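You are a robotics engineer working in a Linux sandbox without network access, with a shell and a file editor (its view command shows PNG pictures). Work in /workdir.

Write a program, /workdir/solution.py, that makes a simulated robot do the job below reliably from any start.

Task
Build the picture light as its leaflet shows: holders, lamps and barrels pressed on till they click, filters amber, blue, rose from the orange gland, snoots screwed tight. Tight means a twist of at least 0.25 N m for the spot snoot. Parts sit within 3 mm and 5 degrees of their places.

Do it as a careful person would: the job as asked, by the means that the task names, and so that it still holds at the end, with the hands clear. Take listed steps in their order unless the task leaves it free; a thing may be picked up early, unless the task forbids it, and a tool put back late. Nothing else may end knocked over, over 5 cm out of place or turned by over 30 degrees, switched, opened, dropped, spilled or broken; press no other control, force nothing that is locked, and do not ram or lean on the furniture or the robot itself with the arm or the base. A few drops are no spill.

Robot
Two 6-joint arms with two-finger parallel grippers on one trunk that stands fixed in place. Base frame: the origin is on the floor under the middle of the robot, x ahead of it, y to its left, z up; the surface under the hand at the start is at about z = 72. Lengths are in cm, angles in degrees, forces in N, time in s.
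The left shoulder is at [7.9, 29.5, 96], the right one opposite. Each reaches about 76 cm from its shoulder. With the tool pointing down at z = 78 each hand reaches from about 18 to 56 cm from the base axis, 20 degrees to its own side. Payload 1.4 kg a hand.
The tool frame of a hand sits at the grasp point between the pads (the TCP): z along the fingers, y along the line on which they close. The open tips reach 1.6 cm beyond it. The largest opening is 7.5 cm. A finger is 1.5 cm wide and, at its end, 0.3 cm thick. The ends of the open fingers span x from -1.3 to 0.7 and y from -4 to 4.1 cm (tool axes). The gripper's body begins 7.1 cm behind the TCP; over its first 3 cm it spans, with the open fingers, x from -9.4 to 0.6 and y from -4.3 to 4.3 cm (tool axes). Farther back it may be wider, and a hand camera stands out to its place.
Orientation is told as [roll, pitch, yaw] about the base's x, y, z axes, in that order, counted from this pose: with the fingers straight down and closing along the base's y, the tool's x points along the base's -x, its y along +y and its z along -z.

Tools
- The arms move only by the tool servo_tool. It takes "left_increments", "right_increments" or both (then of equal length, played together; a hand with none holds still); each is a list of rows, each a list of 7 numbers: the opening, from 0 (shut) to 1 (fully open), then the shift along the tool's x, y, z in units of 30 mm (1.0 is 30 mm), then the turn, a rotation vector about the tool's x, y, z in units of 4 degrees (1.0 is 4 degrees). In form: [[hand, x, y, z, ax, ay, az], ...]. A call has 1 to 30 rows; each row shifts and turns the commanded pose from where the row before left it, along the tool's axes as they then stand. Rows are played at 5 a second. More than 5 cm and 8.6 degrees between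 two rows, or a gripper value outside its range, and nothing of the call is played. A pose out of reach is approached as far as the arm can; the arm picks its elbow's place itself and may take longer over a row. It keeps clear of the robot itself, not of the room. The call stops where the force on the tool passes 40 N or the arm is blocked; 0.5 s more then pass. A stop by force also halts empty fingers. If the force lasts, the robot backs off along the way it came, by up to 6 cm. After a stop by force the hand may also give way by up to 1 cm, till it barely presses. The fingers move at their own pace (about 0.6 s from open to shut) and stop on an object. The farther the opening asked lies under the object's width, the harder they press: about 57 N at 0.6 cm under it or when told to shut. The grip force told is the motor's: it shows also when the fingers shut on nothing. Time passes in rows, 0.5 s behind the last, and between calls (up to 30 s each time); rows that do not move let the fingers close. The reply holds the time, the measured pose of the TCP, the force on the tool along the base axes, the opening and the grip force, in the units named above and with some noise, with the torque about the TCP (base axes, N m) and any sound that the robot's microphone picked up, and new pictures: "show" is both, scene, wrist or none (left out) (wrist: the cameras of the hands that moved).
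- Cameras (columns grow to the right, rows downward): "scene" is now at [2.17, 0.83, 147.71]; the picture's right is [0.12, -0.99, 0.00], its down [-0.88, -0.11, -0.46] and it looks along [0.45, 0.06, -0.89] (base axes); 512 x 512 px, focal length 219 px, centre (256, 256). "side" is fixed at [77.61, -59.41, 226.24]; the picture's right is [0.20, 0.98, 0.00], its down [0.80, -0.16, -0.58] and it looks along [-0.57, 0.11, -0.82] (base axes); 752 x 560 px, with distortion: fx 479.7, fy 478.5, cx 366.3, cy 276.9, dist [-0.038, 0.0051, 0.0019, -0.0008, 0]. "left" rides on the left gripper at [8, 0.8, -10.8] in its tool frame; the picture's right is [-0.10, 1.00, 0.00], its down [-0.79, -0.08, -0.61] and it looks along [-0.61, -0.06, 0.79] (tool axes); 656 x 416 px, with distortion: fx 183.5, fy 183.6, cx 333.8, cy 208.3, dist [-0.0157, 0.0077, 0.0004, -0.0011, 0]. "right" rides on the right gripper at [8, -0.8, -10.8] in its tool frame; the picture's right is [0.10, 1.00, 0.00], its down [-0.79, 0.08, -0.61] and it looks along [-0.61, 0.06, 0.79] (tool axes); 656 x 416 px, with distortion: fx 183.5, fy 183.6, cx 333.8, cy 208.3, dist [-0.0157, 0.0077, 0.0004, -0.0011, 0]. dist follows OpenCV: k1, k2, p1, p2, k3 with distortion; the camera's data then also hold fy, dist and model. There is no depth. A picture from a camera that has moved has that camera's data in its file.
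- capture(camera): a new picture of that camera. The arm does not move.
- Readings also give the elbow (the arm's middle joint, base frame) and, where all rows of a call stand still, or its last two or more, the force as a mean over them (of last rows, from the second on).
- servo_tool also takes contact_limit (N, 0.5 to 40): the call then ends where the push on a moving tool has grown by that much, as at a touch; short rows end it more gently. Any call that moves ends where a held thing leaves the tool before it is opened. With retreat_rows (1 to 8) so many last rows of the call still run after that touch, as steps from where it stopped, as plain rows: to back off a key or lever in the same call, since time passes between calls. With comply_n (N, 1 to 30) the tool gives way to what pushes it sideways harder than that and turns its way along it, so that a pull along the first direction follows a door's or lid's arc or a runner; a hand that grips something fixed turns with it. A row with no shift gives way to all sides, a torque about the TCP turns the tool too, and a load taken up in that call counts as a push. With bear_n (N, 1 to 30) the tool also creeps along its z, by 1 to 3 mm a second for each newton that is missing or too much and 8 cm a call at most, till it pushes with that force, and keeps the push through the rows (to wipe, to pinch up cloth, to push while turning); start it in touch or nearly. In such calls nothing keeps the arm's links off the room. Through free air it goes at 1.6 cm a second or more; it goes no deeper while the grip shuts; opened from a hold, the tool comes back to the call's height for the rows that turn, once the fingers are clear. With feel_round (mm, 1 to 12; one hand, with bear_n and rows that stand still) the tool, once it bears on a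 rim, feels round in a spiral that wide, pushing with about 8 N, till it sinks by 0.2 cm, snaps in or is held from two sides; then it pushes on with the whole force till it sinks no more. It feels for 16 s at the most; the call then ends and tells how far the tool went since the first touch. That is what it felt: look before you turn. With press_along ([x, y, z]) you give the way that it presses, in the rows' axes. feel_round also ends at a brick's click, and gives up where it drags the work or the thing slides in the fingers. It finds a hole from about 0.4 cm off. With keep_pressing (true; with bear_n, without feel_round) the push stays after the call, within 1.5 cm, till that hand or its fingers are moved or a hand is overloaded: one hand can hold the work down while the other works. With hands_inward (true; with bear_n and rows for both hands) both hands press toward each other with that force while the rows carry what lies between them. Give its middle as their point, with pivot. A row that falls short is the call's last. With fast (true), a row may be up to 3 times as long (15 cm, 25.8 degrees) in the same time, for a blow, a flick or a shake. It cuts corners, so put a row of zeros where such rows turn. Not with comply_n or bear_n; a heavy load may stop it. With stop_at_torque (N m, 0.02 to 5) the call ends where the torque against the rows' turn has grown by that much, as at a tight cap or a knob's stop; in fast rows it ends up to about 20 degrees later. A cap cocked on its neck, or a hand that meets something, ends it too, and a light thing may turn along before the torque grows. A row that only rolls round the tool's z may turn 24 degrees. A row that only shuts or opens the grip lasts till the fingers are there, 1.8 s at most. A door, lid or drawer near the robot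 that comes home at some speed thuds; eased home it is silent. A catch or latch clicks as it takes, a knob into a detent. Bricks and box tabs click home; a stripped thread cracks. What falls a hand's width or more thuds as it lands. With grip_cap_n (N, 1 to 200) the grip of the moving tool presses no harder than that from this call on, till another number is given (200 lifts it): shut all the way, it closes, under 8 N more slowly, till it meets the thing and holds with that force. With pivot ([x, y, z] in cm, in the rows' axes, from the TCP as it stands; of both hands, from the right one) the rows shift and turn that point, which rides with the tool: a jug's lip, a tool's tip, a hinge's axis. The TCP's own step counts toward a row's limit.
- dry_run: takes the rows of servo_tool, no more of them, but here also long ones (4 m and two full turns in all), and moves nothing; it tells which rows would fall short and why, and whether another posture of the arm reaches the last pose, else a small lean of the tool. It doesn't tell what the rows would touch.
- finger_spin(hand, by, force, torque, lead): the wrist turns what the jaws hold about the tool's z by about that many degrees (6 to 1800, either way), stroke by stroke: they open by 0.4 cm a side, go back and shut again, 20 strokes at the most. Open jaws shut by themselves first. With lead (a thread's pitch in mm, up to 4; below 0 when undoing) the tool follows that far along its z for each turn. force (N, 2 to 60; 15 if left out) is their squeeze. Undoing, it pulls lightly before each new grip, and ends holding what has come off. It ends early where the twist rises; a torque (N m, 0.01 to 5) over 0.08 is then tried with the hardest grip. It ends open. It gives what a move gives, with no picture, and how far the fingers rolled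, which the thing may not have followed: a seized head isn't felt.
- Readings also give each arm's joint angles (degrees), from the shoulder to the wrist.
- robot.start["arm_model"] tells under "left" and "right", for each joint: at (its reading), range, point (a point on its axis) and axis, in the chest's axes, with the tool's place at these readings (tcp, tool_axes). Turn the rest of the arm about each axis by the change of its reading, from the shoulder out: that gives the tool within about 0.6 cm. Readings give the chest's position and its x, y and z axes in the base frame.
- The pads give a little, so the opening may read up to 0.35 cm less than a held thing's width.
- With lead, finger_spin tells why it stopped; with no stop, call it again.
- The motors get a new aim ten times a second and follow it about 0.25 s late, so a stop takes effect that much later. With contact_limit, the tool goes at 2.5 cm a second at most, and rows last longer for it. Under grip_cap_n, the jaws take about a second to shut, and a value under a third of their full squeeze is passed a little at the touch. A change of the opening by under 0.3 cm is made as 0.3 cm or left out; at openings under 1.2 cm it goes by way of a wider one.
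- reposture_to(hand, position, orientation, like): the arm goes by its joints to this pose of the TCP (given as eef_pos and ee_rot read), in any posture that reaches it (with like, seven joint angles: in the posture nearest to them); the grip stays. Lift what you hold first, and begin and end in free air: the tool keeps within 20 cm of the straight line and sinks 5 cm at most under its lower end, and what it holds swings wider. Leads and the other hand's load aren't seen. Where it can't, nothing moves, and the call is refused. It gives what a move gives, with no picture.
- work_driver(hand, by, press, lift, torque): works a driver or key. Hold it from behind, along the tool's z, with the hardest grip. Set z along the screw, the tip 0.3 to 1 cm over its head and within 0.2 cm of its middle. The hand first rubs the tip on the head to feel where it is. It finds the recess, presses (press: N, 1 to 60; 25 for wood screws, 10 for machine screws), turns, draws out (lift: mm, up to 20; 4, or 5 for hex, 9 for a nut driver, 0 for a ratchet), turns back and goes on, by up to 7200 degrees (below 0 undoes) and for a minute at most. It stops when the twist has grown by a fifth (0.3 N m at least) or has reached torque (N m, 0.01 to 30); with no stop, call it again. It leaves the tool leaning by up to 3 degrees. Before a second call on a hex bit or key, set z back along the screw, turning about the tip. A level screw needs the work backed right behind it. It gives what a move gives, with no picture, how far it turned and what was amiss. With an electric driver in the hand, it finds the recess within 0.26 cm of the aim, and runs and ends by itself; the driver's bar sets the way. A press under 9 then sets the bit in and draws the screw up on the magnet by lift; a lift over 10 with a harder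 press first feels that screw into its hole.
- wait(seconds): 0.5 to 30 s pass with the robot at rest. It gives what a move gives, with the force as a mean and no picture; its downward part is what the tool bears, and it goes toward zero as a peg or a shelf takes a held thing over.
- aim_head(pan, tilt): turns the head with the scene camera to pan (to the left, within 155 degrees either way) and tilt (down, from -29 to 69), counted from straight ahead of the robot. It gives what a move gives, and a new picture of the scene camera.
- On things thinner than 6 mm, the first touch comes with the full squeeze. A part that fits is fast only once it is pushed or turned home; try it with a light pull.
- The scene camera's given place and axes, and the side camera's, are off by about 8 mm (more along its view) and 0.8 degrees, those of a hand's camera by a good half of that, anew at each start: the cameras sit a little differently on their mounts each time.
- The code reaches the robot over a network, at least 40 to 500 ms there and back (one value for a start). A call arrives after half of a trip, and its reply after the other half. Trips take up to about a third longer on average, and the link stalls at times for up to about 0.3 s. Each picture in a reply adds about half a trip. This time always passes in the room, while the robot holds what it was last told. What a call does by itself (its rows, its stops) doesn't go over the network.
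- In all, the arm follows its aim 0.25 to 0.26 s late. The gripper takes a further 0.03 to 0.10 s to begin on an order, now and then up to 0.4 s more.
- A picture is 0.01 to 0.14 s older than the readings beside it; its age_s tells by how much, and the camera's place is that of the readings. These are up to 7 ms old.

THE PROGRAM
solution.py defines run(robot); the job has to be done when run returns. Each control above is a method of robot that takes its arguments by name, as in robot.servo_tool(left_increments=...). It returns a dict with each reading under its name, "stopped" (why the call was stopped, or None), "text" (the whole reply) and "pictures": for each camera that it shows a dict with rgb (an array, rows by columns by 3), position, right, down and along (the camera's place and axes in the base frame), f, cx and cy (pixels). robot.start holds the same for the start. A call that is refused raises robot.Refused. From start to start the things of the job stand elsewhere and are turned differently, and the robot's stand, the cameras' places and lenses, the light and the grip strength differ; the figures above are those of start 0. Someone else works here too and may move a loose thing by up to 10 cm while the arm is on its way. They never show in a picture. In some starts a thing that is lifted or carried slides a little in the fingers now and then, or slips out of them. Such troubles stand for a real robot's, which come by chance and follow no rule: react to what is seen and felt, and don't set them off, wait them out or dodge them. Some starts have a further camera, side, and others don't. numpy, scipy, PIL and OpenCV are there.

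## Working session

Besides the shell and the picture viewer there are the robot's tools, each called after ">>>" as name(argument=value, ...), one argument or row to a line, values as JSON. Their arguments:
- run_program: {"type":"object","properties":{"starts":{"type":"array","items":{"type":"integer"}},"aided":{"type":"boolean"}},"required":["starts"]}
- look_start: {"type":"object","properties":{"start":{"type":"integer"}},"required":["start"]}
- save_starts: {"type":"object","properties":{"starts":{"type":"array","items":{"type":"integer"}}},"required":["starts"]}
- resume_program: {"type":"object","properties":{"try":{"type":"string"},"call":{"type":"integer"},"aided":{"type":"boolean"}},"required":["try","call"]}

Start 0 reads:
time_s: 0.0
left_eef_pos: [32.74, 22.28, 95.44]
left_ee_rot: [0.5, -0.3, -0.3]
left_contact_force: [-0.3, -0.1, 0.3]
left_torque: [-0.02, -0.05, 0.01]
left_width: 7.5
left_grip_force: 0.1
left_joint angles: [14.2, 10.7, 0.0, 98.7, 70.5, 90.6, 14.0]
left_elbow: [12.7, 28.31, 121.9]
right_eef_pos: [25.15, -10.17, 101.33]
right_ee_rot: [0.7, 0.1, 0.6]
right_contact_force: [-0.1, -0.3, 0.2]
right_torque: [-0.01, -0.01, -0.01]
right_width: 7.5
right_grip_force: 0.0
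right_joint angles: [39.8, 8.0, 0.0, 88.4, 83.2, 89.4, 39.3]
right_elbow: [10.4, -26.42, 122.1]
chest position: [0.01, 0.0, 96.03]
chest axes: [[1.0, -0.0004, 0.0], [0.0004, 1.0, 0.0], [0.0, 0.0, 1.0]]
head pan, tilt: [7.0, 62.8]
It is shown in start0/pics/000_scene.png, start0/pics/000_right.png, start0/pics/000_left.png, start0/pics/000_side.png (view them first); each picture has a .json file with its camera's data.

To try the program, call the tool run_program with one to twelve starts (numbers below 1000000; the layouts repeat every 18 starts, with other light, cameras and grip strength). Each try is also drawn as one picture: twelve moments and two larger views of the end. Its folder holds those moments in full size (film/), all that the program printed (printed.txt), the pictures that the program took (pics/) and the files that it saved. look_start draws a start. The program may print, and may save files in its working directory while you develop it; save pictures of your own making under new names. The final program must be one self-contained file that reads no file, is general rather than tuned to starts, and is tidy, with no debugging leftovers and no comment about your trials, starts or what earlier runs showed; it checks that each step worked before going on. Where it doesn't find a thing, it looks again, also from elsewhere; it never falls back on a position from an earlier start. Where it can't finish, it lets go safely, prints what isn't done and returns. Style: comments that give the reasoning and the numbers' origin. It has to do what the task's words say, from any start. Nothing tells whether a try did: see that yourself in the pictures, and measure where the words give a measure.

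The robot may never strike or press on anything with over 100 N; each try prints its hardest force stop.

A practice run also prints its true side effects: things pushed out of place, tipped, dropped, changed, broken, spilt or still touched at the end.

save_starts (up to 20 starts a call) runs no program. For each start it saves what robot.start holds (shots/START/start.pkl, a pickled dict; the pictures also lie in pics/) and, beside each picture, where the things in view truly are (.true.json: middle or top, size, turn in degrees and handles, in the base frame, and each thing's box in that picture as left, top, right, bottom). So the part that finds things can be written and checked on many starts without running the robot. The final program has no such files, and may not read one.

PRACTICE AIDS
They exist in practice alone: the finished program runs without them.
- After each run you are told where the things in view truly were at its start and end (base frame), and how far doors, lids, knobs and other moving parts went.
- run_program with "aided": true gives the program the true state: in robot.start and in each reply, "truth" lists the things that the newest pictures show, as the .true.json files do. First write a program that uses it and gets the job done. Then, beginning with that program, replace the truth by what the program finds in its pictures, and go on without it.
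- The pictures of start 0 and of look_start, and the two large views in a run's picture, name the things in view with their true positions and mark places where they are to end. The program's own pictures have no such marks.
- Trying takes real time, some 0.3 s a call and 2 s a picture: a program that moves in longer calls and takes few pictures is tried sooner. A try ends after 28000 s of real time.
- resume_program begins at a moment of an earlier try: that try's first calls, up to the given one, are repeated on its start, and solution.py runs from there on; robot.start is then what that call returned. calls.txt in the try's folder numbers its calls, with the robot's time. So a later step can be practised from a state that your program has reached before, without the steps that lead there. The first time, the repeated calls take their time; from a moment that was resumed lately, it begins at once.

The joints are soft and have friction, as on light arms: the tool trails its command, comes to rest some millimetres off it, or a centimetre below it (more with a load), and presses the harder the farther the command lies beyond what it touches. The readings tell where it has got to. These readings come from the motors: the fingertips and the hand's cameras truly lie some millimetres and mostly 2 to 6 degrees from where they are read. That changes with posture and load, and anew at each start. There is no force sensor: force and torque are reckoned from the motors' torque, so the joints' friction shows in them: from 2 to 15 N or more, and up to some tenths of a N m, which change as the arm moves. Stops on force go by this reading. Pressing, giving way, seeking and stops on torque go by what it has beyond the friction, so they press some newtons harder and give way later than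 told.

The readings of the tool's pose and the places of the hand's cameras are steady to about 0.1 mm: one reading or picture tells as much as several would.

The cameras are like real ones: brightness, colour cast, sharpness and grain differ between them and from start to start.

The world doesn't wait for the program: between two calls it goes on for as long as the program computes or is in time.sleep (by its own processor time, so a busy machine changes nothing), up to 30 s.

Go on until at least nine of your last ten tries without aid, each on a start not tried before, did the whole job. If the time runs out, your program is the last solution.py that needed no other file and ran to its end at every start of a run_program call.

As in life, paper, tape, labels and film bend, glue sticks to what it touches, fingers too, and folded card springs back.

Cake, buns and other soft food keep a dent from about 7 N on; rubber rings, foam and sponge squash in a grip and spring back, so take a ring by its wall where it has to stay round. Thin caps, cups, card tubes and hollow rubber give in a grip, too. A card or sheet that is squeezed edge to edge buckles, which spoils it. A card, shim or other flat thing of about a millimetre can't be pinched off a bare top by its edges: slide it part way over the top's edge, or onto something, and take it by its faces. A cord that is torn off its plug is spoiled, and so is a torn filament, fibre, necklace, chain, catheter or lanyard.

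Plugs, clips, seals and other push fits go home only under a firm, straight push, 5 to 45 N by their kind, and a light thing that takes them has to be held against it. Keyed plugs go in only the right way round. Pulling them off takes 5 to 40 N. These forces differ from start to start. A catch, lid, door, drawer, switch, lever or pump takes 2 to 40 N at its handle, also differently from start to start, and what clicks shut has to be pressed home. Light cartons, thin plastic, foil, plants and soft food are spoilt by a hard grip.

```bash
cd /workdir; ls -laR . | head -50; for f in start0/pics/*.json; do echo $f; cat $f; echo; done; nproc; free -g; python3 -c "import cv2, scipy, numpy; print(cv2.__version__, scipy.__version__, numpy.__version__)"
```

```text
.:
total 16
drwxr-xr-x  4 agent agent 4096 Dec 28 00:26 .
drwxr-xr-x 22 root  root  4096 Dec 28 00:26 ..
drwxr-xr-x  2 agent agent 4096 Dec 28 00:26 pics
drwxr-xr-x  3 agent agent 4096 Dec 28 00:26 start0

./pics:
total 8
drwxr-xr-x 2 agent agent 4096 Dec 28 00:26 .
drwxr-xr-x 4 agent agent 4096 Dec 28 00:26 ..

./start0:
total 12
drwxr-xr-x 3 agent agent 4096 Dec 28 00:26 .
drwxr-xr-x 4 agent agent 4096 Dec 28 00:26 ..
drwxr-xr-x 2 agent agent 4096 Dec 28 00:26 pics

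./start0/pics:
total 2044
drwxr-xr-x 2 agent agent   4096 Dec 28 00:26 .
drwxr-xr-x 3 agent agent   4096 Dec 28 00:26 ..
-rw-r--r-- 1 agent agent    275 Jan  1  1970 000_left.json
-rw-r--r-- 1 agent agent 456518 Jan  1  1970 000_left.png
-rw-r--r-- 1 agent agent    274 Jan  1  1970 000_right.json
-rw-r--r-- 1 agent agent 479292 Jan  1  1970 000_right.png
-rw-r--r-- 1 agent agent    193 Jan  1  1970 000_scene.json
-rw-r--r-- 1 agent agent 445317 Jan  1  1970 000_scene.png
-rw-r--r-- 1 agent agent    274 Jan  1  1970 000_side.json
-rw-r--r-- 1 agent agent 678741 Jan  1  1970 000_side.png
start0/pics/000_left.json
{"position": [24.73, 23.02, 106.14], "right": [0.103, 0.9947, 0.0092], "down": [0.7835, -0.0868, 0.6154], "along": [0.6128, -0.0561, -0.7883], "f": 183.5, "cx": 333.8, "cy": 208.3, "fy": 183.6, "dist": [-0.0157, 0.0077, 0.0004, -0.0011, 0], "model": "radial", "age_s": 0.026}
start0/pics/000_right.json
{"position": [17.24, -11.22, 112.04], "right": [-0.1058, 0.9944, 0.0113], "down": [0.788, 0.0769, 0.611], "along": [0.6066, 0.0735, -0.7916], "f": 183.5, "cx": 333.8, "cy": 208.3, "fy": 183.6, "dist": [-0.0157, 0.0077, 0.0004, -0.0011, 0], "model": "radial", "age_s": 0.039}
start0/pics/000_scene.json
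{"position": [2.17, 0.83, 147.71], "right": [0.1216, -0.9926, 0.0], "down": [-0.8827, -0.1082, -0.4573], "along": [0.4539, 0.0556, -0.8893], "f": 218.8, "cx": 256.0, "cy": 256.0, "age_s": 0.04}
start0/pics/000_side.json
{"position": [77.61, -59.41, 226.24], "right": [0.1965, 0.9805, 0.0], "down": [0.8005, -0.1605, -0.5775], "along": [-0.5662, 0.1135, -0.8164], "f": 479.7, "cx": 366.3, "cy": 276.9, "fy": 478.5, "dist": [-0.038, 0.0051, 0.0019, -0.0008, 0], "model": "radial", "age_s": 0.081}
2
               total        used        free      shared  buff/cache   available
Mem:               3           0           3           0           0           3
Swap:              0           0           0
4.12.0 1.16.1 2.3.5
```

View /workdir/start0/pics/000_scene.png

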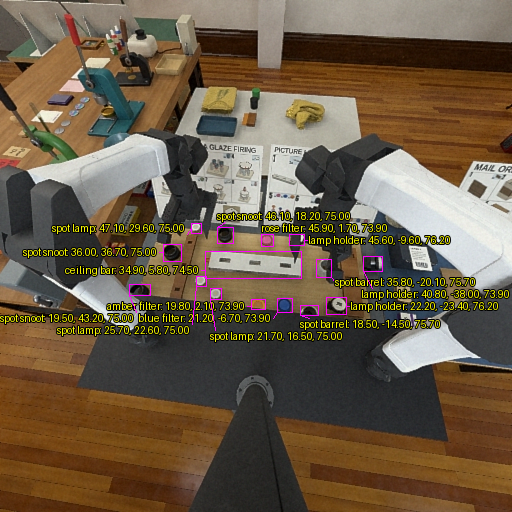

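View /workdir/start0/pics/000_right.png

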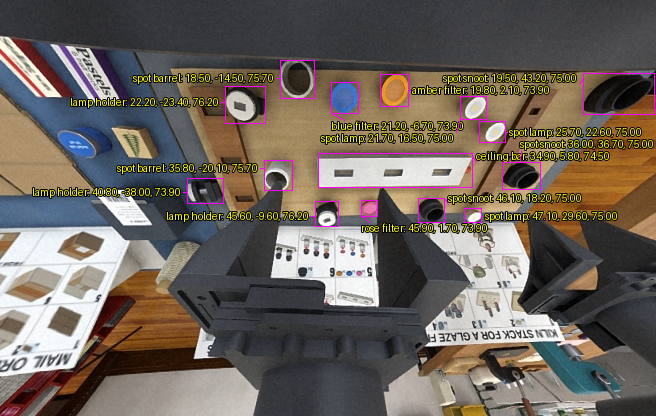

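View /workdir/start0/pics/000_left.png

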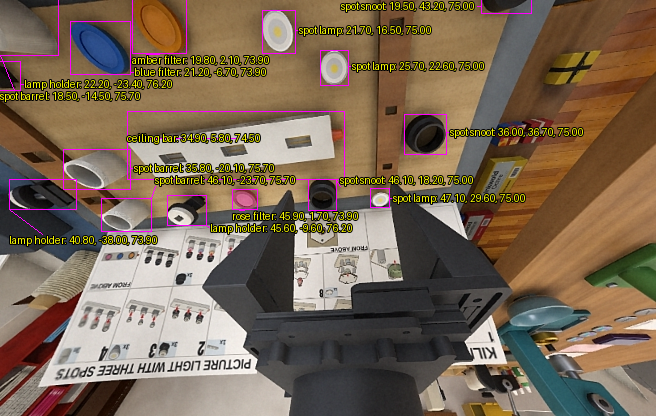

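View /workdir/start0/pics/000_side.png

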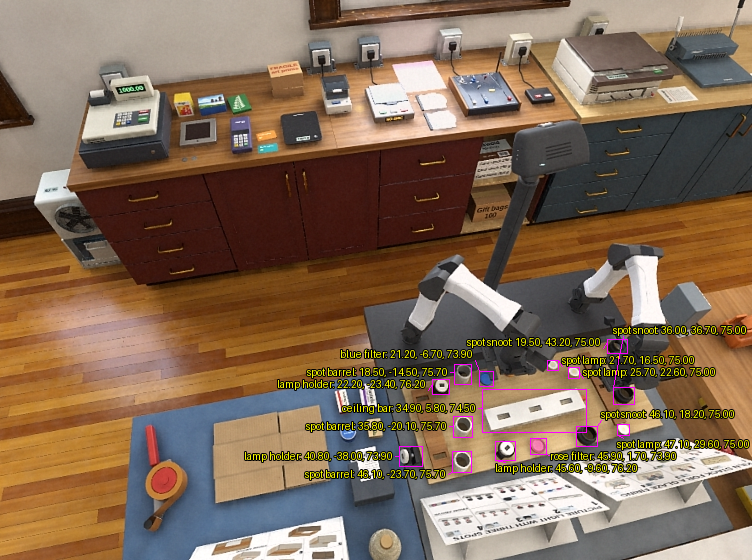

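>>> save_starts(
  starts=[0,1,2,3,4,5,6,7,8,9,10,11,12,13,14,15,16,17],
)

```text
shots/0: start.pkl, pics/000_scene.true.json, pics/000_right.true.json, pics/000_left.true.json, pics/000_side.true.json
shots/1: start.pkl, pics/000_scene.true.json, pics/000_right.true.json, pics/000_left.true.json, pics/000_side.true.json
shots/2: start.pkl, pics/000_scene.true.json, pics/000_right.true.json, pics/000_left.true.json, pics/000_side.true.json
shots/3: start.pkl, pics/000_scene.true.json, pics/000_right.true.json, pics/000_left.true.json, pics/000_side.true.json
shots/4: start.pkl, pics/000_scene.true.json, pics/000_right.true.json, pics/000_left.true.json, pics/000_side.true.json
shots/5: start.pkl, pics/000_scene.true.json, pics/000_right.true.json, pics/000_left.true.json, pics/000_side.true.json
shots/6: start.pkl, pics/000_scene.true.json, pics/000_right.true.json, pics/000_left.true.json, pics/000_side.true.json
shots/7: start.pkl, pics/000_scene.true.json, pics/000_right.true.json, pics/000_left.true.json, pics/000_side.true.json
shots/8: start.pkl, pics/000_scene.true.json, pics/000_right.true.json, pics/000_left.true.json, pics/000_side.true.json
shots/9: start.pkl, pics/000_scene.true.json, pics/000_right.true.json, pics/000_left.true.json, pics/000_side.true.json
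shots/10: start.pkl, pics/000_scene.true.json, pics/000_right.true.json, pics/000_left.true.json, pics/000_side.true.json
shots/11: start.pkl, pics/000_scene.true.json, pics/000_right.true.json, pics/000_left.true.json, pics/000_side.true.json
shots/12: start.pkl, pics/000_scene.true.json, pics/000_right.true.json, pics/000_left.true.json, pics/000_side.true.json
shots/13: start.pkl, pics/000_scene.true.json, pics/000_right.true.json, pics/000_left.true.json, pics/000_side.true.json
shots/14: start.pkl, pics/000_scene.true.json, pics/000_right.true.json, pics/000_left.true.json, pics/000_side.true.json
shots/15: start.pkl, pics/000_scene.true.json, pics/000_right.true.json, pics/000_left.true.json, pics/000_side.true.json
shots/16: start.pkl, pics/000_scene.true.json, pics/000_right.true.json, pics/000_left.true.json, pics/000_side.true.json
shots/17: start.pkl, pics/000_scene.true.json, pics/000_right.true.json, pics/000_left.true.json, pics/000_side.true.json
```

```bash
cd /workdir; ls -R shots/0; cat shots/0/pics/000_side.true.json; echo; python3 -c "
import pickle
d=pickle.load(open('shots/0/start.pkl','rb'))
for k,v in d.items():
    if k=='pictures':
        for c,p in v.items(): print(c,{a:(b if a!='rgb' else b.shape) for a,b in p.items()})
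    else: print(k,':',v)
"
```

```text
shots/0:
pics
start.pkl

shots/0/pics:
000_left.json
000_left.png
000_left.true.json
000_right.json
000_right.png
000_right.true.json
000_scene.json
000_scene.png
000_scene.true.json
000_side.json
000_side.png
000_side.true.json
{"time_s": 0.0, "things": [{"name": "ceiling bar", "centre": [34.9, 5.8, 74.5], "size": [34.8, 6.8, 2.6], "yaw": -89.0, "tilt": 0, "foot_top_z": [73.2, 75.8], "box": [482, 389, 586, 432]}, {"name": "amber filter", "centre": [19.8, 2.1, 73.9], "size": [4.7, 4.7, 1.4], "yaw": -14.0, "tilt": 0, "foot_top_z": [73.2, 74.6]}, {"name": "blue filter", "centre": [21.2, -6.7, 73.9], "size": [4.7, 4.7, 1.4], "yaw": 89.0, "tilt": 0, "foot_top_z": [73.2, 74.6], "box": [479, 371, 493, 386]}, {"name": "rose filter", "centre": [45.9, 1.7, 73.9], "size": [4.7, 4.7, 1.4], "yaw": -91.0, "tilt": 0, "foot_top_z": [73.2, 74.6], "box": [530, 438, 546, 454]}, {"name": "lamp holder", "centre": [22.2, -23.4, 76.2], "size": [5.2, 5.0, 6.0], "yaw": -104.0, "tilt": 0, "foot_top_z": [73.2, 79.1], "box": [432, 379, 449, 394]}, {"name": "spot lamp", "centre": [47.1, 29.6, 75.0], "size": [3.5, 3.5, 3.5], "yaw": 62.0, "tilt": 0, "foot_top_z": [73.2, 76.7], "box": [617, 424, 629, 435]}, {"name": "spot barrel", "centre": [18.5, -14.5, 75.7], "size": [5.0, 5.0, 5.0], "yaw": 82.0, "tilt": 0, "foot_top_z": [73.2, 78.2], "box": [454, 364, 471, 384]}, {"name": "spot snoot", "centre": [19.5, 43.2, 75.0], "size": [5.7, 5.7, 3.6], "yaw": 11.0, "tilt": 0, "foot_top_z": [73.2, 76.8], "box": [607, 339, 627, 353]}, {"name": "lamp holder", "centre": [45.6, -9.6, 76.2], "size": [5.2, 5.0, 6.0], "yaw": -64.0, "tilt": 0, "foot_top_z": [73.2, 79.1], "box": [495, 441, 515, 460]}, {"name": "spot lamp", "centre": [25.7, 22.6, 75.0], "size": [3.5, 3.5, 3.5], "yaw":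 7.0, "tilt": 0, "foot_top_z": [73.2, 76.7], "box": [568, 367, 579, 378]}, {"name": "spot barrel", "centre": [35.8, -20.1, 75.7], "size": [5.0, 5.0, 5.0], "yaw": 172.0, "tilt": 0, "foot_top_z": [73.2, 78.2], "box": [453, 416, 472, 437]}, {"name": "spot snoot", "centre": [46.1, 18.2, 75.0], "size": [5.7, 5.7, 3.6], "yaw": 43.0, "tilt": 0, "foot_top_z": [73.2, 76.8], "box": [576, 426, 597, 446]}, {"name": "lamp holder", "centre": [40.8, -38.0, 73.9], "size": [5.2, 5.0, 6.0], "yaw": 178.0, "tilt": 68, "foot_top_z": [70.5, 77.3], "box": [399, 446, 422, 466]}, {"name": "spot lamp", "centre": [21.7, 16.5, 75.0], "size": [3.5, 3.5, 3.5], "yaw": 169.0, "tilt": 0, "foot_top_z": [73.2, 76.7], "box": [547, 360, 558, 370]}, {"name": "spot barrel", "centre": [46.1, -23.7, 75.7], "size": [5.0, 5.0, 5.0], "yaw": -113.0, "tilt": 0, "foot_top_z": [73.2, 78.2], "box": [452, 451, 471, 472]}, {"name": "spot snoot", "centre": [36.0, 36.7, 75.0], "size": [5.7, 5.7, 3.6], "yaw": 105.0, "tilt": 0, "foot_top_z": [73.2, 76.8], "box": [613, 387, 634, 404]}]}
stopped : None
text : time_s: 0.0
left_eef_pos: [32.74, 22.28, 95.44]
left_ee_rot: [0.5, -0.3, -0.3]
left_contact_force: [-0.3, -0.1, 0.3]
left_torque: [-0.02, -0.05, 0.01]
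left_width: 7.5
left_grip_force: 0.1
left_joint angles: [14.2, 10.7, 0.0, 98.7, 70.5, 90.6, 14.0]
left_elbow: [12.7, 28.31, 121.9]
right_eef_pos: [25.15, -10.17, 101.33]
right_ee_rot: [0.7, 0.1, 0.6]
right_contact_force: [-0.1, -0.3, 0.2]
right_torque: [-0.01, -0.01, -0.01]
right_width: 7.5
right_grip_force: 0.0
right_joint angles: [39.8, 8.0, 0.0, 88.4, 83.2, 89.4, 39.3]
right_elbow: [10.4, -26.42, 122.1]
chest position: [0.01, 0.0, 96.03]
chest axes: [[1.0, -0.0004, 0.0], [0.0004, 1.0, 0.0], [0.0, 0.0, 1.0]]
head pan, tilt: [7.0, 62.8]
time_s : 0.0
left_eef_pos : [32.74, 22.28, 95.44]
left_ee_rot : [0.5, -0.3, -0.3]
left_contact_force : [-0.3, -0.1, 0.3]
left_torque : [-0.02, -0.05, 0.01]
left_width : 7.5
left_grip_force : 0.1
left_joint angles : [14.2, 10.7, 0.0, 98.7, 70.5, 90.6, 14.0]
left_elbow : [12.7, 28.31, 121.9]
right_eef_pos : [25.15, -10.17, 101.33]
right_ee_rot : [0.7, 0.1, 0.6]
right_contact_force : [-0.1, -0.3, 0.2]
right_torque : [-0.01, -0.01, -0.01]
right_width : 7.5
right_grip_force : 0.0
right_joint angles : [39.8, 8.0, 0.0, 88.4, 83.2, 89.4, 39.3]
right_elbow : [10.4, -26.42, 122.1]
chest position : [0.01, 0.0, 96.03]
chest axes : [[1.0, -0.0004, 0.0], [0.0004, 1.0, 0.0], [0.0, 0.0, 1.0]]
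head pan, tilt : [7.0, 62.8]
scene {'position': array([  2.17,   0.83, 147.71]), 'right': array([ 0.1216, -0.9926,  0.    ]), 'down': array([-0.8827, -0.1082, -0.4573]), 'along': array([ 0.4539,  0.0556, -0.8893]), 'f': 218.8, 'cx': 256.0, 'cy': 256.0, 'age_s': 0.04, 'rgb': (512, 512, 3)}
right {'position': array([ 17.24, -11.22, 112.04]), 'right': array([-0.1058,  0.9944,  0.0113]), 'down': array([0.788 , 0.0769, 0.611 ]), 'along': array([ 0.6066,  0.0735, -0.7916]), 'f': 183.5, 'cx': 333.8, 'cy': 208.3, 'fy': 183.6, 'dist': array([-0.0157,  0.0077,  0.0004, -0.0011,  0.    ]), 'model': 'radial', 'age_s': 0.039, 'rgb': (416, 656, 3)}
left {'position': array([ 24.73,  23.02, 106.14]), 'right': array([0.103 , 0.9947, 0.0092]), 'down': array([ 0.7835, -0.0868,  0.6154]), 'along': array([ 0.6128, -0.0561, -0.7883]), 'f': 183.5, 'cx': 333.8, 'cy': 208.3, 'fy': 183.6, 'dist': array([-0.0157,  0.0077,  0.0004, -0.0011,  0.    ]), 'model': 'radial', 'age_s': 0.026, 'rgb': (416, 656, 3)}
side {'position': array([ 77.61, -59.41, 226.24]), 'right': array([0.1965, 0.9805, 0.    ]), 'down': array([ 0.8005, -0.1605, -0.5775]), 'along': array([-0.5662,  0.1135, -0.8164]), 'f': 479.7, 'cx': 366.3, 'cy': 276.9, 'fy': 478.5, 'dist': array([-0.038 ,  0.0051,  0.0019, -0.0008,  0.    ]), 'model': 'radial', 'age_s': 0.081, 'rgb': (560, 752, 3)}
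arm_model : {'left': {'at': [14.21, 10.7, 0.0, 98.66, 70.46, 90.57, 13.97], 'range': [[-148.0, 173.0], [-88.0, 118.0], [0.0, 0.0], [2.0, 175.0], [-88.0, 88.0], [2.0, 178.0], [-118.0, 118.0]], 'point': [[6.0, 30.0, -4.09], [7.94, 29.51, 0.0], [7.94, 29.51, 0.0], [12.69, 28.3, 25.94], [37.03, 22.14, 23.48], [40.88, 21.17, 16.09], [37.07, 22.17, 12.55]], 'axis': [[0.0, 0.0, -1.0], [0.2454, 0.9694, 0.0], [0.0, 0.0, 0.0], [0.2454, 0.9694, 0.0], [0.2454, 0.9694, 0.0], [0.9694, -0.2454, 0.0031], [-0.0055, -0.0088, 0.9999]], 'slides': [False, False, False, False, False, False, False], 'tcp': [32.74, 22.3, -0.57], 'tool_axes': [[-1.0, 0.0041, -0.0054], [0.004, 1.0, 0.0088], [0.0055, 0.0088, -0.9999]]}, 'right': {'at': [39.84, 8.02, 0.0, 88.43, 83.23, 89.41, 39.25], 'range': [[-148.0, 173.0], [-88.0, 118.0], [0.0, 0.0], [2.0, 175.0], [-88.0, 88.0], [2.0, 178.0], [-118.0, 118.0]], 'point': [[6.0, -30.0, -4.09], [7.53, -28.72, 0.0], [7.53, -28.72, 0.0], [10.36, -26.36, 26.14], [29.57, -10.33, 29.35], [32.64, -7.77, 21.98], [29.6, -10.26, 18.42]], 'axis': [[0.0, 0.0, 1.0], [-0.6407, 0.7678, 0.0], [0.0, 0.0, 0.0], [-0.6407, 0.7678, 0.0], [-0.6407, 0.7678, 0.0], [-0.7678, -0.6406, -0.0057], [-0.0022, 0.0116, -0.9999]], 'slides': [False, False, False, False, False, False, False], 'tcp': [25.17, -10.16, 5.33], 'tool_axes': [[-0.9999, -0.0103, 0.0021], [-0.0103, 0.9999, 0.0116], [-0.0022, 0.0116, -0.9999]]}}
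```

```bash
cd /workdir; mkdir -p dev; cat > dev/lay.py <<'E'
import json,glob,pickle
for s in range(18):
    th={}
    for f in glob.glob(f'shots/{s}/pics/*.true.json'):
        for t in json.load(open(f))['things']:
            th[(t['name'],tuple(t['centre']))]=t
    d=pickle.load(open(f'shots/{s}/start.pkl','rb'))
    print('start',s,len(th),list(d['pictures']),d['left_eef_pos'],d['right_eef_pos'],d['chest position'],d['head pan, tilt'], d['pictures']['scene']['position'],d['pictures']['scene']['f'],d['pictures']['left']['f'])
    by={}
    for k,t in sorted(th.items()):
        by.setdefault(t['name'],[]).append(t)
    for n,l in by.items():
        print('   %-13s'%n,l[0]['size'],' | '.join('%.1f,%.1f z%.1f y%d%s'%(t['centre'][0],t['centre'][1],t['foot_top_z'][0],t['yaw'],(' TILT%d'%t['tilt'] if t['tilt'] else '')) for t in l))
E
python3 dev/lay.py
```

```text
start 0 16 ['scene', 'right', 'left', 'side'] [32.74, 22.28, 95.44] [25.15, -10.17, 101.33] [0.01, 0.0, 96.03] [7.0, 62.8] [  2.17   0.83 147.71] 218.8 183.5
   amber filter  [4.7, 4.7, 1.4] 19.8,2.1 z73.2 y-14
   blue filter   [4.7, 4.7, 1.4] 21.2,-6.7 z73.2 y89
   ceiling bar   [34.8, 6.8, 2.6] 34.9,5.8 z73.2 y-89
   lamp holder   [5.2, 5.0, 6.0] 22.2,-23.4 z73.2 y-104 | 40.8,-38.0 z70.5 y178 TILT68 | 45.6,-9.6 z73.2 y-64
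   rose filter   [4.7, 4.7, 1.4] 45.9,1.7 z73.2 y-91
   spot barrel   [5.0, 5.0, 5.0] 18.5,-14.5 z73.2 y82 | 35.8,-20.1 z73.2 y172 | 46.1,-23.7 z73.2 y-113
   spot lamp     [3.5, 3.5, 3.5] 21.7,16.5 z73.2 y169 | 25.7,22.6 z73.2 y7 | 47.1,29.6 z73.2 y62
   spot snoot    [5.7, 5.7, 3.6] 19.5,43.2 z73.2 y11 | 36.0,36.7 z73.2 y105 | 46.1,18.2 z73.2 y43Traceback (most recent call last):
  File "/workdir/dev/lay.py", line 8, in <module>
    print('start',s,len(th),list(d['pictures']),d['left_eef_pos'],d['right_eef_pos'],d['chest position'],d['head pan, tilt'], d['pictures']['scene']['position'],d['pictures']['scene']['f'],d['pictures']['left']['f'])
                                                                                                         ~^^^^^^^^^^^^^^^^^^
KeyError: 'head pan, tilt'
```

```bash
cd /workdir; sed -i "s/d\['head pan, tilt'\]/d.get('head pan, tilt')/" dev/lay.py; python3 dev/lay.py; python3 -c "
import pickle
d=pickle.load(open('shots/1/start.pkl','rb')); print(d['text']); print(d.keys())"
```

```text
start 0 16 ['scene', 'right', 'left', 'side'] [32.74, 22.28, 95.44] [25.15, -10.17, 101.33] [0.01, 0.0, 96.03] [7.0, 62.8] [  2.17   0.83 147.71] 218.8 183.5
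   amber filter  [4.7, 4.7, 1.4] 19.8,2.1 z73.2 y-14
   blue filter   [4.7, 4.7, 1.4] 21.2,-6.7 z73.2 y89
   ceiling bar   [34.8, 6.8, 2.6] 34.9,5.8 z73.2 y-89
   lamp holder   [5.2, 5.0, 6.0] 22.2,-23.4 z73.2 y-104 | 40.8,-38.0 z70.5 y178 TILT68 | 45.6,-9.6 z73.2 y-64
   rose filter   [4.7, 4.7, 1.4] 45.9,1.7 z73.2 y-91
   spot barrel   [5.0, 5.0, 5.0] 18.5,-14.5 z73.2 y82 | 35.8,-20.1 z73.2 y172 | 46.1,-23.7 z73.2 y-113
   spot lamp     [3.5, 3.5, 3.5] 21.7,16.5 z73.2 y169 | 25.7,22.6 z73.2 y7 | 47.1,29.6 z73.2 y62
   spot snoot    [5.7, 5.7, 3.6] 19.5,43.2 z73.2 y11 | 36.0,36.7 z73.2 y105 | 46.1,18.2 z73.2 y43
start 1 16 ['scene', 'right', 'left', 'side'] [28.79, 17.24, 99.68] [26.67, -6.3, 95.56] [-0.02, 0.0, 96.0] None [ 93.43  -9.57 210.58] 398.2 183.5
   amber filter  [4.7, 4.7, 1.4] 37.4,-14.3 z73.2 y-2
   blue filter   [4.7, 4.7, 1.4] 31.4,-2.6 z73.2 y70
   ceiling bar   [34.8, 6.8, 2.6] 46.3,7.6 z73.2 y95
   lamp holder   [5.2, 5.0, 6.0] 28.7,-24.7 z73.2 y-20 | 46.1,-36.0 z73.2 y164 | 47.2,-25.0 z73.1 y-117 TILT2
   rose filter   [4.7, 4.7, 1.4] 24.3,5.0 z73.2 y133
   spot barrel   [5.0, 5.0, 5.0] 28.7,-12.9 z73.2 y116 | 35.9,7.1 z73.2 y119 | 48.6,-14.0 z73.2 y3
   spot lamp     [3.5, 3.5, 3.5] 24.2,20.2 z73.2 y-142 | 30.9,45.7 z70.8 y-180 TILT68 | 36.9,25.9 z73.2 y-144
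   spot snoot    [5.7, 5.7, 3.6] 24.5,37.9 z73.2 y-171 | 38.6,40.5 z73.2 y180 | 51.2,40.7 z73.2 y-45
start 2 16 ['scene', 'right', 'left', 'side'] [25.63, 9.9, 100.43] [31.69, -10.53, 97.58] [-0.0, -0.0, 96.0] None [-106.51 -257.77  229.47] 641.1 183.5
   amber filter  [4.7, 4.7, 1.4] 39.7,-5.0 z73.2 y-83
   blue filter   [4.7, 4.7, 1.4] 34.6,-14.9 z73.2 y1
   ceiling bar   [34.8, 6.8, 2.6] 49.2,-1.8 z73.2 y-92
   lamp holder   [5.2, 5.0, 6.0] 36.6,-44.4 z70.8 y134 TILT84 | 46.0,-45.7 z70.5 y178 TILT68 | 60.8,-18.1 z73.2 y-19
   rose filter   [4.7, 4.7, 1.4] 40.6,8.2 z73.2 y99
   spot barrel   [5.0, 5.0, 5.0] 32.8,-23.3 z73.2 y161 | 46.0,-28.1 z73.2 y-92 | 58.4,-29.2 z73.2 y-121
   spot lamp     [3.5, 3.5, 3.5] 38.7,15.2 z73.2 y-124 | 59.4,14.1 z73.2 y-118 | 60.9,1.3 z73.2 y122
   spot snoot    [5.7, 5.7, 3.6] 35.1,35.5 z73.2 y80 | 46.4,31.4 z73.2 y168 | 54.9,33.8 z73.2 y169
start 3 16 ['scene', 'right', 'left', 'side'] [28.6, 17.25, 99.09] [31.72, -9.73, 95.57] [0.01, 0.0, 96.0] None [126.96  12.81 229.3 ] 468.7 183.5
   amber filter  [4.7, 4.7, 1.4] 37.9,-1.8 z73.2 y17
   blue filter   [4.7, 4.7, 1.4] 60.7,-14.2 z73.2 y167
   ceiling bar   [34.8, 6.8, 2.6] 50.0,1.0 z73.2 y-91
   lamp holder   [5.2, 5.0, 6.0] 39.0,-18.2 z73.2 y-12 | 42.1,-26.9 z71.7 y6 TILT68 | 60.8,-44.9 z71.9 y-84 TILT92
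   rose filter   [4.7, 4.7, 1.4] 39.8,16.3 z73.2 y-142
   spot barrel   [5.0, 5.0, 5.0] 37.1,5.4 z73.2 y-11 | 46.2,-21.0 z73.2 y88 | 54.6,-24.9 z73.2 y-118
   spot lamp     [3.5, 3.5, 3.5] 32.5,13.2 z73.2 y18 | 51.0,21.5 z71.7 y21 TILT68 | 62.8,14.5 z73.2 y-168
   spot snoot    [5.7, 5.7, 3.6] 37.8,37.1 z73.2 y-169 | 50.4,41.4 z72.0 y87 TILT19 | 59.1,35.1 z73.2 y-66
start 4 16 ['scene', 'right', 'left', 'side'] [30.76, 13.17, 95.48] [30.87, -12.7, 100.17] [-0.01, -0.01, 96.0] None [-119.5  -315.71  210.41] 703.4 183.5
   amber filter  [4.7, 4.7, 1.4] 56.2,19.9 z73.2 y-113
   blue filter   [4.7, 4.7, 1.4] 32.2,-12.3 z73.2 y166
   ceiling bar   [34.8, 6.8, 2.6] 45.2,6.3 z73.2 y-89
   lamp holder   [5.2, 5.0, 6.0] 33.7,-29.3 z73.3 y-89 | 40.8,-19.3 z73.2 y88 | 48.1,-21.4 z73.2 y113
   rose filter   [4.7, 4.7, 1.4] 31.8,3.0 z73.2 y58
   spot barrel   [5.0, 5.0, 5.0] 29.3,-22.0 z73.2 y117 | 54.6,-11.2 z73.2 y48 | 57.2,-19.4 z73.2 y38
   spot lamp     [3.5, 3.5, 3.5] 30.9,24.3 z73.2 y-36 | 41.2,26.9 z72.0 y-170 TILT68 | 55.8,7.8 z73.2 y34
   spot snoot    [5.7, 5.7, 3.6] 28.5,45.9 z71.6 y-27 TILT19 | 42.1,39.8 z73.2 y-179 | 53.4,42.1 z73.2 y-24
start 5 16 ['scene', 'right', 'left', 'side'] [31.47, 11.89, 95.46] [35.18, -17.9, 95.51] [-0.01, 0.01, 96.0] None [101.09 -43.53 214.26] 345.8 183.5
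   amber filter  [4.7, 4.7, 1.4] 33.0,4.7 z73.2 y34
   blue filter   [4.7, 4.7, 1.4] 35.4,14.9 z73.2 y102
   ceiling bar   [34.8, 6.8, 2.6] 43.7,0.4 z73.2 y-93
   lamp holder   [5.2, 5.0, 6.0] 32.0,-3.4 z73.2 y66 | 39.4,-34.9 z73.3 y-93 | 55.0,-17.9 z73.2 y66
   rose filter   [4.7, 4.7, 1.4] 31.7,-16.8 z73.2 y-95
   spot barrel   [5.0, 5.0, 5.0] 28.9,-45.3 z70.9 y-3 TILT90 | 38.6,-24.1 z73.2 y-7 | 51.4,-30.0 z73.2 y-159
   spot lamp     [3.5, 3.5, 3.5] 34.8,21.3 z73.2 y95 | 48.9,33.4 z73.2 y76 | 56.6,21.0 z73.2 y28
   spot snoot    [5.7, 5.7, 3.6] 41.2,40.7 z71.6 y-128 TILT22 | 54.5,9.9 z73.2 y149 | 56.0,34.6 z73.2 y166
start 6 16 ['scene', 'right', 'left', 'side'] [30.47, 14.32, 98.78] [35.32, -17.3, 95.55] [0.02, -0.01, 95.99] None [ 77.55  29.23 216.47] 301.4 183.5
   amber filter  [4.7, 4.7, 1.4] 61.6,0.6 z73.2 y171
   blue filter   [4.7, 4.7, 1.4] 38.5,10.0 z73.2 y-108
   ceiling bar   [34.8, 6.8, 2.6] 52.4,0.2 z73.2 y-90
   lamp holder   [5.2, 5.0, 6.0] 40.3,-35.1 z73.3 y-90 | 49.4,-44.1 z70.5 y-172 TILT68 | 65.5,-42.7 z70.8 y-131 TILT83
   rose filter   [4.7, 4.7, 1.4] 39.2,29.7 z73.2 y13
   spot barrel   [5.0, 5.0, 5.0] 37.4,-13.8 z73.2 y104 | 40.4,-22.0 z73.2 y150 | 49.9,-26.2 z73.2 y-90
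   spot lamp     [3.5, 3.5, 3.5] 40.5,-0.7 z73.2 y15 | 45.3,19.2 z73.2 y-11 | 64.4,18.2 z73.2 y33
   spot snoot    [5.7, 5.7, 3.6] 40.4,40.2 z71.7 y71 TILT24 | 50.0,33.8 z73.2 y180 | 60.6,36.0 z73.2 y-140
start 7 16 ['scene', 'right', 'left', 'side'] [37.77, 24.23, 95.53] [27.86, -44.34, 99.81] [-0.0, -0.01, 95.99] None [ 96.58 -54.85 223.3 ] 320.5 183.5
   amber filter  [4.7, 4.7, 1.4] 52.2,-20.2 z73.2 y117
   blue filter   [4.7, 4.7, 1.4] 61.0,-12.8 z73.2 y77
   ceiling bar   [34.8, 6.8, 2.6] 51.0,5.9 z73.2 y-90
   lamp holder   [5.2, 5.0, 6.0] 39.9,-23.4 z73.2 y-20 | 43.5,-38.3 z70.5 y-7 TILT68 | 64.7,-38.9 z70.5 y-97 TILT68
   rose filter   [4.7, 4.7, 1.4] 34.4,5.8 z73.2 y-33
   spot barrel   [5.0, 5.0, 5.0] 41.2,-15.2 z73.2 y28 | 58.6,3.0 z73.2 y-88 | 63.3,-22.5 z73.2 y78
   spot lamp     [3.5, 3.5, 3.5] 42.0,23.7 z73.2 y-57 | 42.5,-1.5 z73.2 y112 | 63.2,29.1 z73.2 y-93
   spot snoot    [5.7, 5.7, 3.6] 34.7,24.1 z73.2 y-101 | 44.0,43.8 z73.2 y-109 | 62.3,37.7 z73.2 y-176
start 8 16 ['scene', 'right', 'left', 'side'] [34.19, 36.59, 95.49] [26.82, -3.43, 95.64] [-0.01, -0.01, 96.01] None [ 92.03  43.17 178.3 ] 361.6 183.5
   amber filter  [4.7, 4.7, 1.4] 19.8,14.0 z73.2 y-179
   blue filter   [4.7, 4.7, 1.4] 35.3,-11.9 z73.2 y178
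   ceiling bar   [34.8, 6.8, 2.6] 36.0,10.9 z73.2 y-90
   lamp holder   [5.2, 5.0, 6.0] 19.8,-7.2 z73.2 y106 | 45.0,-15.5 z73.2 y-110 | 48.6,-24.2 z73.2 y180 TILT2
   rose filter   [4.7, 4.7, 1.4] 44.6,21.8 z73.2 y-157
   spot barrel   [5.0, 5.0, 5.0] 42.6,-31.8 z71.9 y82 TILT21 | 44.0,-2.9 z73.2 y-100 | 45.1,7.4 z73.2 y151
   spot lamp     [3.5, 3.5, 3.5] 20.9,24.0 z73.2 y12 | 28.1,31.6 z72.0 y-175 TILT68 | 33.5,36.0 z73.4 y-90
   spot snoot    [5.7, 5.7, 3.6] 20.5,47.1 z73.2 y131 | 32.4,51.3 z71.6 y-31 TILT19 | 47.4,43.3 z73.2 y128
start 9 16 ['scene', 'right', 'left', 'side'] [34.5, 19.59, 95.5] [35.51, -16.91, 95.51] [0.0, 0.0, 96.0] None [ 93.9   -1.69 222.52] 373.3 183.5
   amber filter  [4.7, 4.7, 1.4] 39.5,-14.9 z73.2 y-96
   blue filter   [4.7, 4.7, 1.4] 65.9,-14.3 z73.2 y-70
   ceiling bar   [34.8, 6.8, 2.6] 54.6,1.8 z73.2 y-92
   lamp holder   [5.2, 5.0, 6.0] 38.3,-47.5 z72.0 y-92 TILT180 | 49.0,-20.1 z73.2 y-176 | 58.5,-21.6 z73.2 y-178
   rose filter   [4.7, 4.7, 1.4] 39.7,9.6 z73.2 y74
   spot barrel   [5.0, 5.0, 5.0] 39.7,-26.3 z73.2 y-97 | 43.6,-6.7 z73.2 y28 | 63.8,1.5 z73.2 y-52
   spot lamp     [3.5, 3.5, 3.5] 37.8,23.5 z73.2 y-18 | 44.0,23.6 z73.2 y-17 | 62.6,12.8 z73.2 y-164
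   spot snoot    [5.7, 5.7, 3.6] 42.3,37.4 z73.2 y-132 | 56.6,36.6 z73.2 y124 | 64.8,19.9 z73.2 y-12
start 10 16 ['scene', 'right', 'left', 'side'] [31.11, 24.53, 95.46] [27.0, -4.57, 95.45] [0.0, 0.0, 95.98] None [ 96.87  32.   184.81] 381.1 183.5
   amber filter  [4.7, 4.7, 1.4] 23.0,6.9 z73.2 y177
   blue filter   [4.7, 4.7, 1.4] 47.5,18.7 z73.2 y-180
   ceiling bar   [34.8, 6.8, 2.6] 39.5,7.9 z73.2 y-90
   lamp holder   [5.2, 5.0, 6.0] 25.0,-11.2 z73.2 y-117 | 41.1,-36.5 z70.5 y-153 TILT68 | 46.7,-19.9 z71.7 y-23 TILT68
   rose filter   [4.7, 4.7, 1.4] 29.9,2.5 z73.2 y20
   spot barrel   [5.0, 5.0, 5.0] 47.8,4.8 z73.2 y-158 | 51.1,-14.8 z73.2 y175 | 52.2,-34.4 z71.9 y104 TILT20
   spot lamp     [3.5, 3.5, 3.5] 20.3,32.7 z72.0 y-180 TILT97 | 28.7,23.9 z73.2 y149 | 50.0,24.9 z73.2 y95
   spot snoot    [5.7, 5.7, 3.6] 23.3,41.5 z73.2 y145 | 38.4,44.4 z73.2 y-76 | 46.2,41.6 z73.2 y-180
start 11 16 ['scene', 'right', 'left', 'side'] [30.17, 14.24, 101.1] [30.6, -13.03, 95.62] [0.0, -0.0, 96.02] None [109.06 -40.19 196.85] 367.1 183.5
   amber filter  [4.7, 4.7, 1.4] 32.4,-8.0 z73.2 y-178
   blue filter   [4.7, 4.7, 1.4] 29.7,-16.3 z73.2 y-144
   ceiling bar   [34.8, 6.8, 2.6] 43.9,-2.3 z73.2 y-88
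   lamp holder   [5.2, 5.0, 6.0] 37.2,-45.3 z70.5 y-8 TILT68 | 50.7,-36.1 z73.3 y-89 | 53.3,-23.8 z73.2 y130
   rose filter   [4.7, 4.7, 1.4] 31.7,14.5 z73.2 y29
   spot barrel   [5.0, 5.0, 5.0] 28.4,-29.4 z73.2 y45 | 43.1,-24.3 z73.2 y-160 | 54.9,-8.3 z73.2 y50
   spot lamp     [3.5, 3.5, 3.5] 31.3,6.4 z73.2 y43 | 40.6,19.4 z73.2 y120 | 52.5,12.3 z73.2 y-106
   spot snoot    [5.7, 5.7, 3.6] 30.5,32.6 z73.2 y-179 | 40.0,32.7 z73.2 y-179 | 52.7,19.5 z73.2 y11
start 12 16 ['scene', 'right', 'left', 'side'] [30.88, 12.05, 95.55] [25.01, -10.39, 101.82] [-0.0, 0.0, 95.99] None [106.08  87.57 179.31] 500.6 183.5
   amber filter  [4.7, 4.7, 1.4] 55.2,4.7 z73.2 y18
   blue filter   [4.7, 4.7, 1.4] 27.9,-3.3 z73.2 y-94
   ceiling bar   [34.8, 6.8, 2.6] 44.9,1.0 z73.2 y-89
   lamp holder   [5.2, 5.0, 6.0] 33.7,-34.7 z73.3 y-89 | 47.5,-49.8 z72.0 y109 TILT180 | 53.7,-25.8 z73.2 y-103
   rose filter   [4.7, 4.7, 1.4] 35.6,14.9 z73.2 y169
   spot barrel   [5.0, 5.0, 5.0] 31.2,-24.7 z73.2 y172 | 43.2,-24.1 z73.2 y-35 | 56.4,-17.2 z73.2 y49
   spot lamp     [3.5, 3.5, 3.5] 28.8,10.0 z73.2 y48 | 56.5,24.6 z73.2 y-86 | 56.6,14.5 z73.2 y-44
   spot snoot    [5.7, 5.7, 3.6] 31.8,36.5 z73.2 y-10 | 40.8,41.3 z71.6 y-121 TILT20 | 54.7,34.6 z73.2 y-141
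start 13 16 ['scene', 'right', 'left', 'side'] [30.96, 12.36, 95.44] [34.37, -19.29, 95.52] [0.0, -0.0, 96.01] None [ 98.31  43.72 146.7 ] 420.0 183.5
   amber filter  [4.7, 4.7, 1.4] 31.0,-2.8 z73.2 y9
   blue filter   [4.7, 4.7, 1.4] 23.7,-12.5 z73.2 y44
   ceiling bar   [34.8, 6.8, 2.6] 38.5,-3.4 z73.2 y-93
   lamp holder   [5.2, 5.0, 6.0] 24.8,-38.2 z73.3 y-93 | 34.2,-38.6 z73.3 y-93 | 44.4,-49.0 z70.5 y10 TILT68
   rose filter   [4.7, 4.7, 1.4] 29.8,16.7 z73.2 y-92
   spot barrel   [5.0, 5.0, 5.0] 23.0,-23.8 z73.2 y20 | 39.9,-28.5 z73.2 y-159 | 47.6,-14.8 z73.2 y130
   spot lamp     [3.5, 3.5, 3.5] 23.8,26.3 z73.2 y52 | 46.8,21.3 z73.4 y-93 | 49.1,33.6 z73.2 y42
   spot snoot    [5.7, 5.7, 3.6] 31.7,32.5 z73.2 y-95 | 41.8,28.1 z73.2 y-5 | 49.7,8.3 z73.2 y-39
start 14 16 ['scene', 'right', 'left', 'side'] [30.27, 13.9, 98.46] [27.3, -44.94, 95.25] [-0.0, 0.0, 95.99] None [119.82 -32.68 188.72] 317.0 183.5
   amber filter  [4.7, 4.7, 1.4] 55.9,-11.4 z73.2 y-169
   blue filter   [4.7, 4.7, 1.4] 32.0,-7.0 z73.2 y-155
   ceiling bar   [34.8, 6.8, 2.6] 45.2,0.9 z73.2 y-89
   lamp holder   [5.2, 5.0, 6.0] 29.6,-39.3 z73.2 y-67 | 45.4,-44.0 z70.5 y-32 TILT69 | 57.4,-23.7 z73.2 y-63
   rose filter   [4.7, 4.7, 1.4] 32.1,4.8 z73.2 y67
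   spot barrel   [5.0, 5.0, 5.0] 32.8,-19.7 z73.2 y-69 | 38.2,-28.4 z73.2 y-32 | 56.5,3.4 z73.2 y-85
   spot lamp     [3.5, 3.5, 3.5] 30.9,17.8 z73.2 y-66 | 55.2,12.3 z73.2 y106 | 55.4,43.5 z70.8 y-168 TILT68
   spot snoot    [5.7, 5.7, 3.6] 33.3,37.4 z73.2 y-2 | 41.7,40.7 z72.0 y90 TILT24 | 55.7,19.6 z73.2 y-95
start 15 16 ['scene', 'right', 'left', 'side'] [30.87, 12.31, 95.53] [30.19, -13.8, 95.51] [-0.01, 0.0, 96.0] None [ 67.5  -15.93 229.26] 362.2 183.5
   amber filter  [4.7, 4.7, 1.4] 47.0,-17.3 z73.2 y-99
   blue filter   [4.7, 4.7, 1.4] 19.2,-2.7 z73.2 y-129
   ceiling bar   [34.8, 6.8, 2.6] 35.6,-2.1 z73.2 y-91
   lamp holder   [5.2, 5.0, 6.0] 22.8,-37.2 z73.3 y-91 | 34.4,-56.5 z70.8 y169 TILT95 | 41.8,-37.6 z73.3 y-91
   rose filter   [4.7, 4.7, 1.4] 47.6,15.2 z73.2 y-168
   spot barrel   [5.0, 5.0, 5.0] 22.1,-24.4 z73.2 y128 | 32.6,-24.2 z73.2 y-47 | 43.1,-28.2 z73.2 y118
   spot lamp     [3.5, 3.5, 3.5] 25.2,12.8 z73.2 y79 | 29.3,1.3 z73.2 y0 | 35.8,26.2 z73.2 y-154
   spot snoot    [5.7, 5.7, 3.6] 24.4,31.8 z73.2 y179 | 33.2,33.8 z73.2 y171 | 42.2,35.9 z73.2 y115
start 16 16 ['scene', 'right', 'left', 'side'] [31.58, 10.31, 95.58] [33.36, -21.01, 95.46] [-0.0, 0.0, 95.99] None [ -1.95 119.08 158.55] 408.5 183.5
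   amber filter  [4.7, 4.7, 1.4] 28.6,1.8 z73.2 y-167
   blue filter   [4.7, 4.7, 1.4] 26.0,-9.6 z73.2 y64
   ceiling bar   [34.8, 6.8, 2.6] 40.7,6.0 z73.2 y-92
   lamp holder   [5.2, 5.0, 6.0] 27.7,-29.0 z73.3 y-92 | 51.5,-7.5 z73.2 y46 | 54.7,-38.3 z70.5 y149 TILT68
   rose filter   [4.7, 4.7, 1.4] 49.9,1.4 z73.2 y-96
   spot barrel   [5.0, 5.0, 5.0] 30.3,-20.5 z73.2 y-17 | 37.4,-20.3 z73.2 y-92 | 46.8,-16.3 z73.2 y-146
   spot lamp     [3.5, 3.5, 3.5] 30.6,22.8 z73.2 y-72 | 31.4,13.9 z73.2 y-155 | 46.3,35.5 z73.2 y-117
   spot snoot    [5.7, 5.7, 3.6] 26.8,38.8 z73.2 y-157 | 40.2,46.0 z71.5 y-32 TILT24 | 49.2,12.2 z73.2 y-20
start 17 16 ['scene', 'right', 'left', 'side'] [35.21, 27.51, 95.51] [29.78, -39.93, 95.26] [-0.0, -0.0, 95.99] None [128.37 -77.22 231.84] 380.1 183.5
   amber filter  [4.7, 4.7, 1.4] 29.7,9.8 z73.2 y-45
   blue filter   [4.7, 4.7, 1.4] 38.1,-1.8 z73.2 y19
   ceiling bar   [34.8, 6.8, 2.6] 46.0,10.9 z73.2 y-90
   lamp holder   [5.2, 5.0, 6.0] 30.1,-34.7 z71.9 y-97 TILT92 | 40.2,-34.3 z71.9 y92 TILT92 | 57.9,-5.6 z73.2 y-108
   rose filter   [4.7, 4.7, 1.4] 34.0,19.9 z73.2 y-90
   spot barrel   [5.0, 5.0, 5.0] 38.5,-12.4 z73.2 y-46 | 51.4,-18.1 z73.2 y-125 | 54.7,-31.5 z71.7 y22 TILT24
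   spot lamp     [3.5, 3.5, 3.5] 30.2,45.9 z73.2 y-153 | 54.2,11.5 z73.2 y34 | 57.1,30.4 z73.2 y102
   spot snoot    [5.7, 5.7, 3.6] 35.5,27.9 z73.2 y-62 | 41.6,47.3 z73.2 y120 | 51.6,42.1 z73.2 y153
time_s: 0.0
left_eef_pos: [28.79, 17.24, 99.68]
left_ee_rot: [0.5, -0.5, -0.6]
left_contact_force: [-0.2, -0.6, -0.5]
left_torque: [0.01, -0.03, -0.03]
left_width: 7.49
left_grip_force: 0.0
left_joint angles: [25.5, 6.0, 0.0, 94.4, 79.4, 90.7, 24.9]
left_elbow: [10.3, 27.89, 122.31]
right_eef_pos: [26.67, -6.3, 95.56]
right_ee_rot: [-0.4, -0.7, 0.6]
right_contact_force: [0.2, -0.1, 0.4]
right_torque: [-0.01, -0.01, 0.03]
right_width: 7.49
right_grip_force: 0.1
right_joint angles: [43.9, 16.0, 0.0, 91.7, 72.0, 90.8, 43.2]
right_elbow: [12.7, -23.61, 121.39]
chest position: [-0.02, 0.0, 96.0]
chest axes: [[1.0, -0.0004, 0.0], [0.0004, 1.0, 0.0], [0.0, 0.0, 1.0]]
dict_keys(['stopped', 'text', 'time_s', 'left_eef_pos', 'left_ee_rot', 'left_contact_force', 'left_torque', 'left_width', 'left_grip_force', 'left_joint angles', 'left_elbow', 'right_eef_pos', 'right_ee_rot', 'right_contact_force', 'right_torque', 'right_width', 'right_grip_force', 'right_joint angles', 'right_elbow', 'chest position', 'chest axes', 'pictures', 'arm_model'])
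```

>>> look_start(
  start=3,
)

```text
time_s: 0.0
left_eef_pos: [28.6, 17.25, 99.09]
left_ee_rot: [-0.6, 0.1, -0.2]
left_contact_force: [0.0, 0.9, -0.2]
left_torque: [-0.07, 0.02, -0.03]
left_width: 7.49
left_grip_force: 0.1
left_joint angles: [25.0, 5.6, 0.0, 96.3, 78.0, 89.4, 24.8]
left_elbow: [10.09, 28.12, 122.3]
right_eef_pos: [31.72, -9.73, 95.57]
right_ee_rot: [0.7, 0.1, 0.6]
right_contact_force: [-1.4, 0.3, -0.5]
right_torque: [0.03, -0.03, 0.01]
right_width: 7.49
right_grip_force: 0.1
right_joint angles: [33.7, 19.9, 0.0, 86.6, 73.1, 89.4, 33.1]
right_elbow: [15.12, -23.91, 120.8]
chest position: [0.01, 0.0, 96.0]
chest axes: [[1.0, 0.0, 0.0], [0.0, 1.0, 0.0], [0.0, 0.0, 1.0]]
pictures: runs/002_start3/pics/000_scene.png, runs/002_start3/pics/000_right.png, runs/002_start3/pics/000_left.png, runs/002_start3/pics/000_side.png
```

```bash
cd /workdir; python3 - <<'E'
from PIL import Image
ims=[]
for s in range(18):
    im=Image.open(f'shots/{s}/pics/000_scene.png').convert('RGB'); print(s,im.size)
    im.thumbnail((500,380)); ims.append(im)
for k in range(2):
    W=Image.new('RGB',(1500,1140))
    for i,im in enumerate(ims[k*9:k*9+9]): W.paste(im,((i%3)*500,(i//3)*380))
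    W.save(f'dev/scenes{k}.png')
E
```

```text
0 (512, 512)
1 (512, 512)
2 (512, 512)
3 (512, 512)
4 (512, 512)
5 (512, 512)
6 (512, 512)
7 (512, 512)
8 (512, 512)
9 (512, 512)
10 (512, 512)
11 (512, 512)
12 (512, 512)
13 (512, 512)
14 (512, 512)
15 (512, 512)
16 (512, 512)
17 (512, 512)
```

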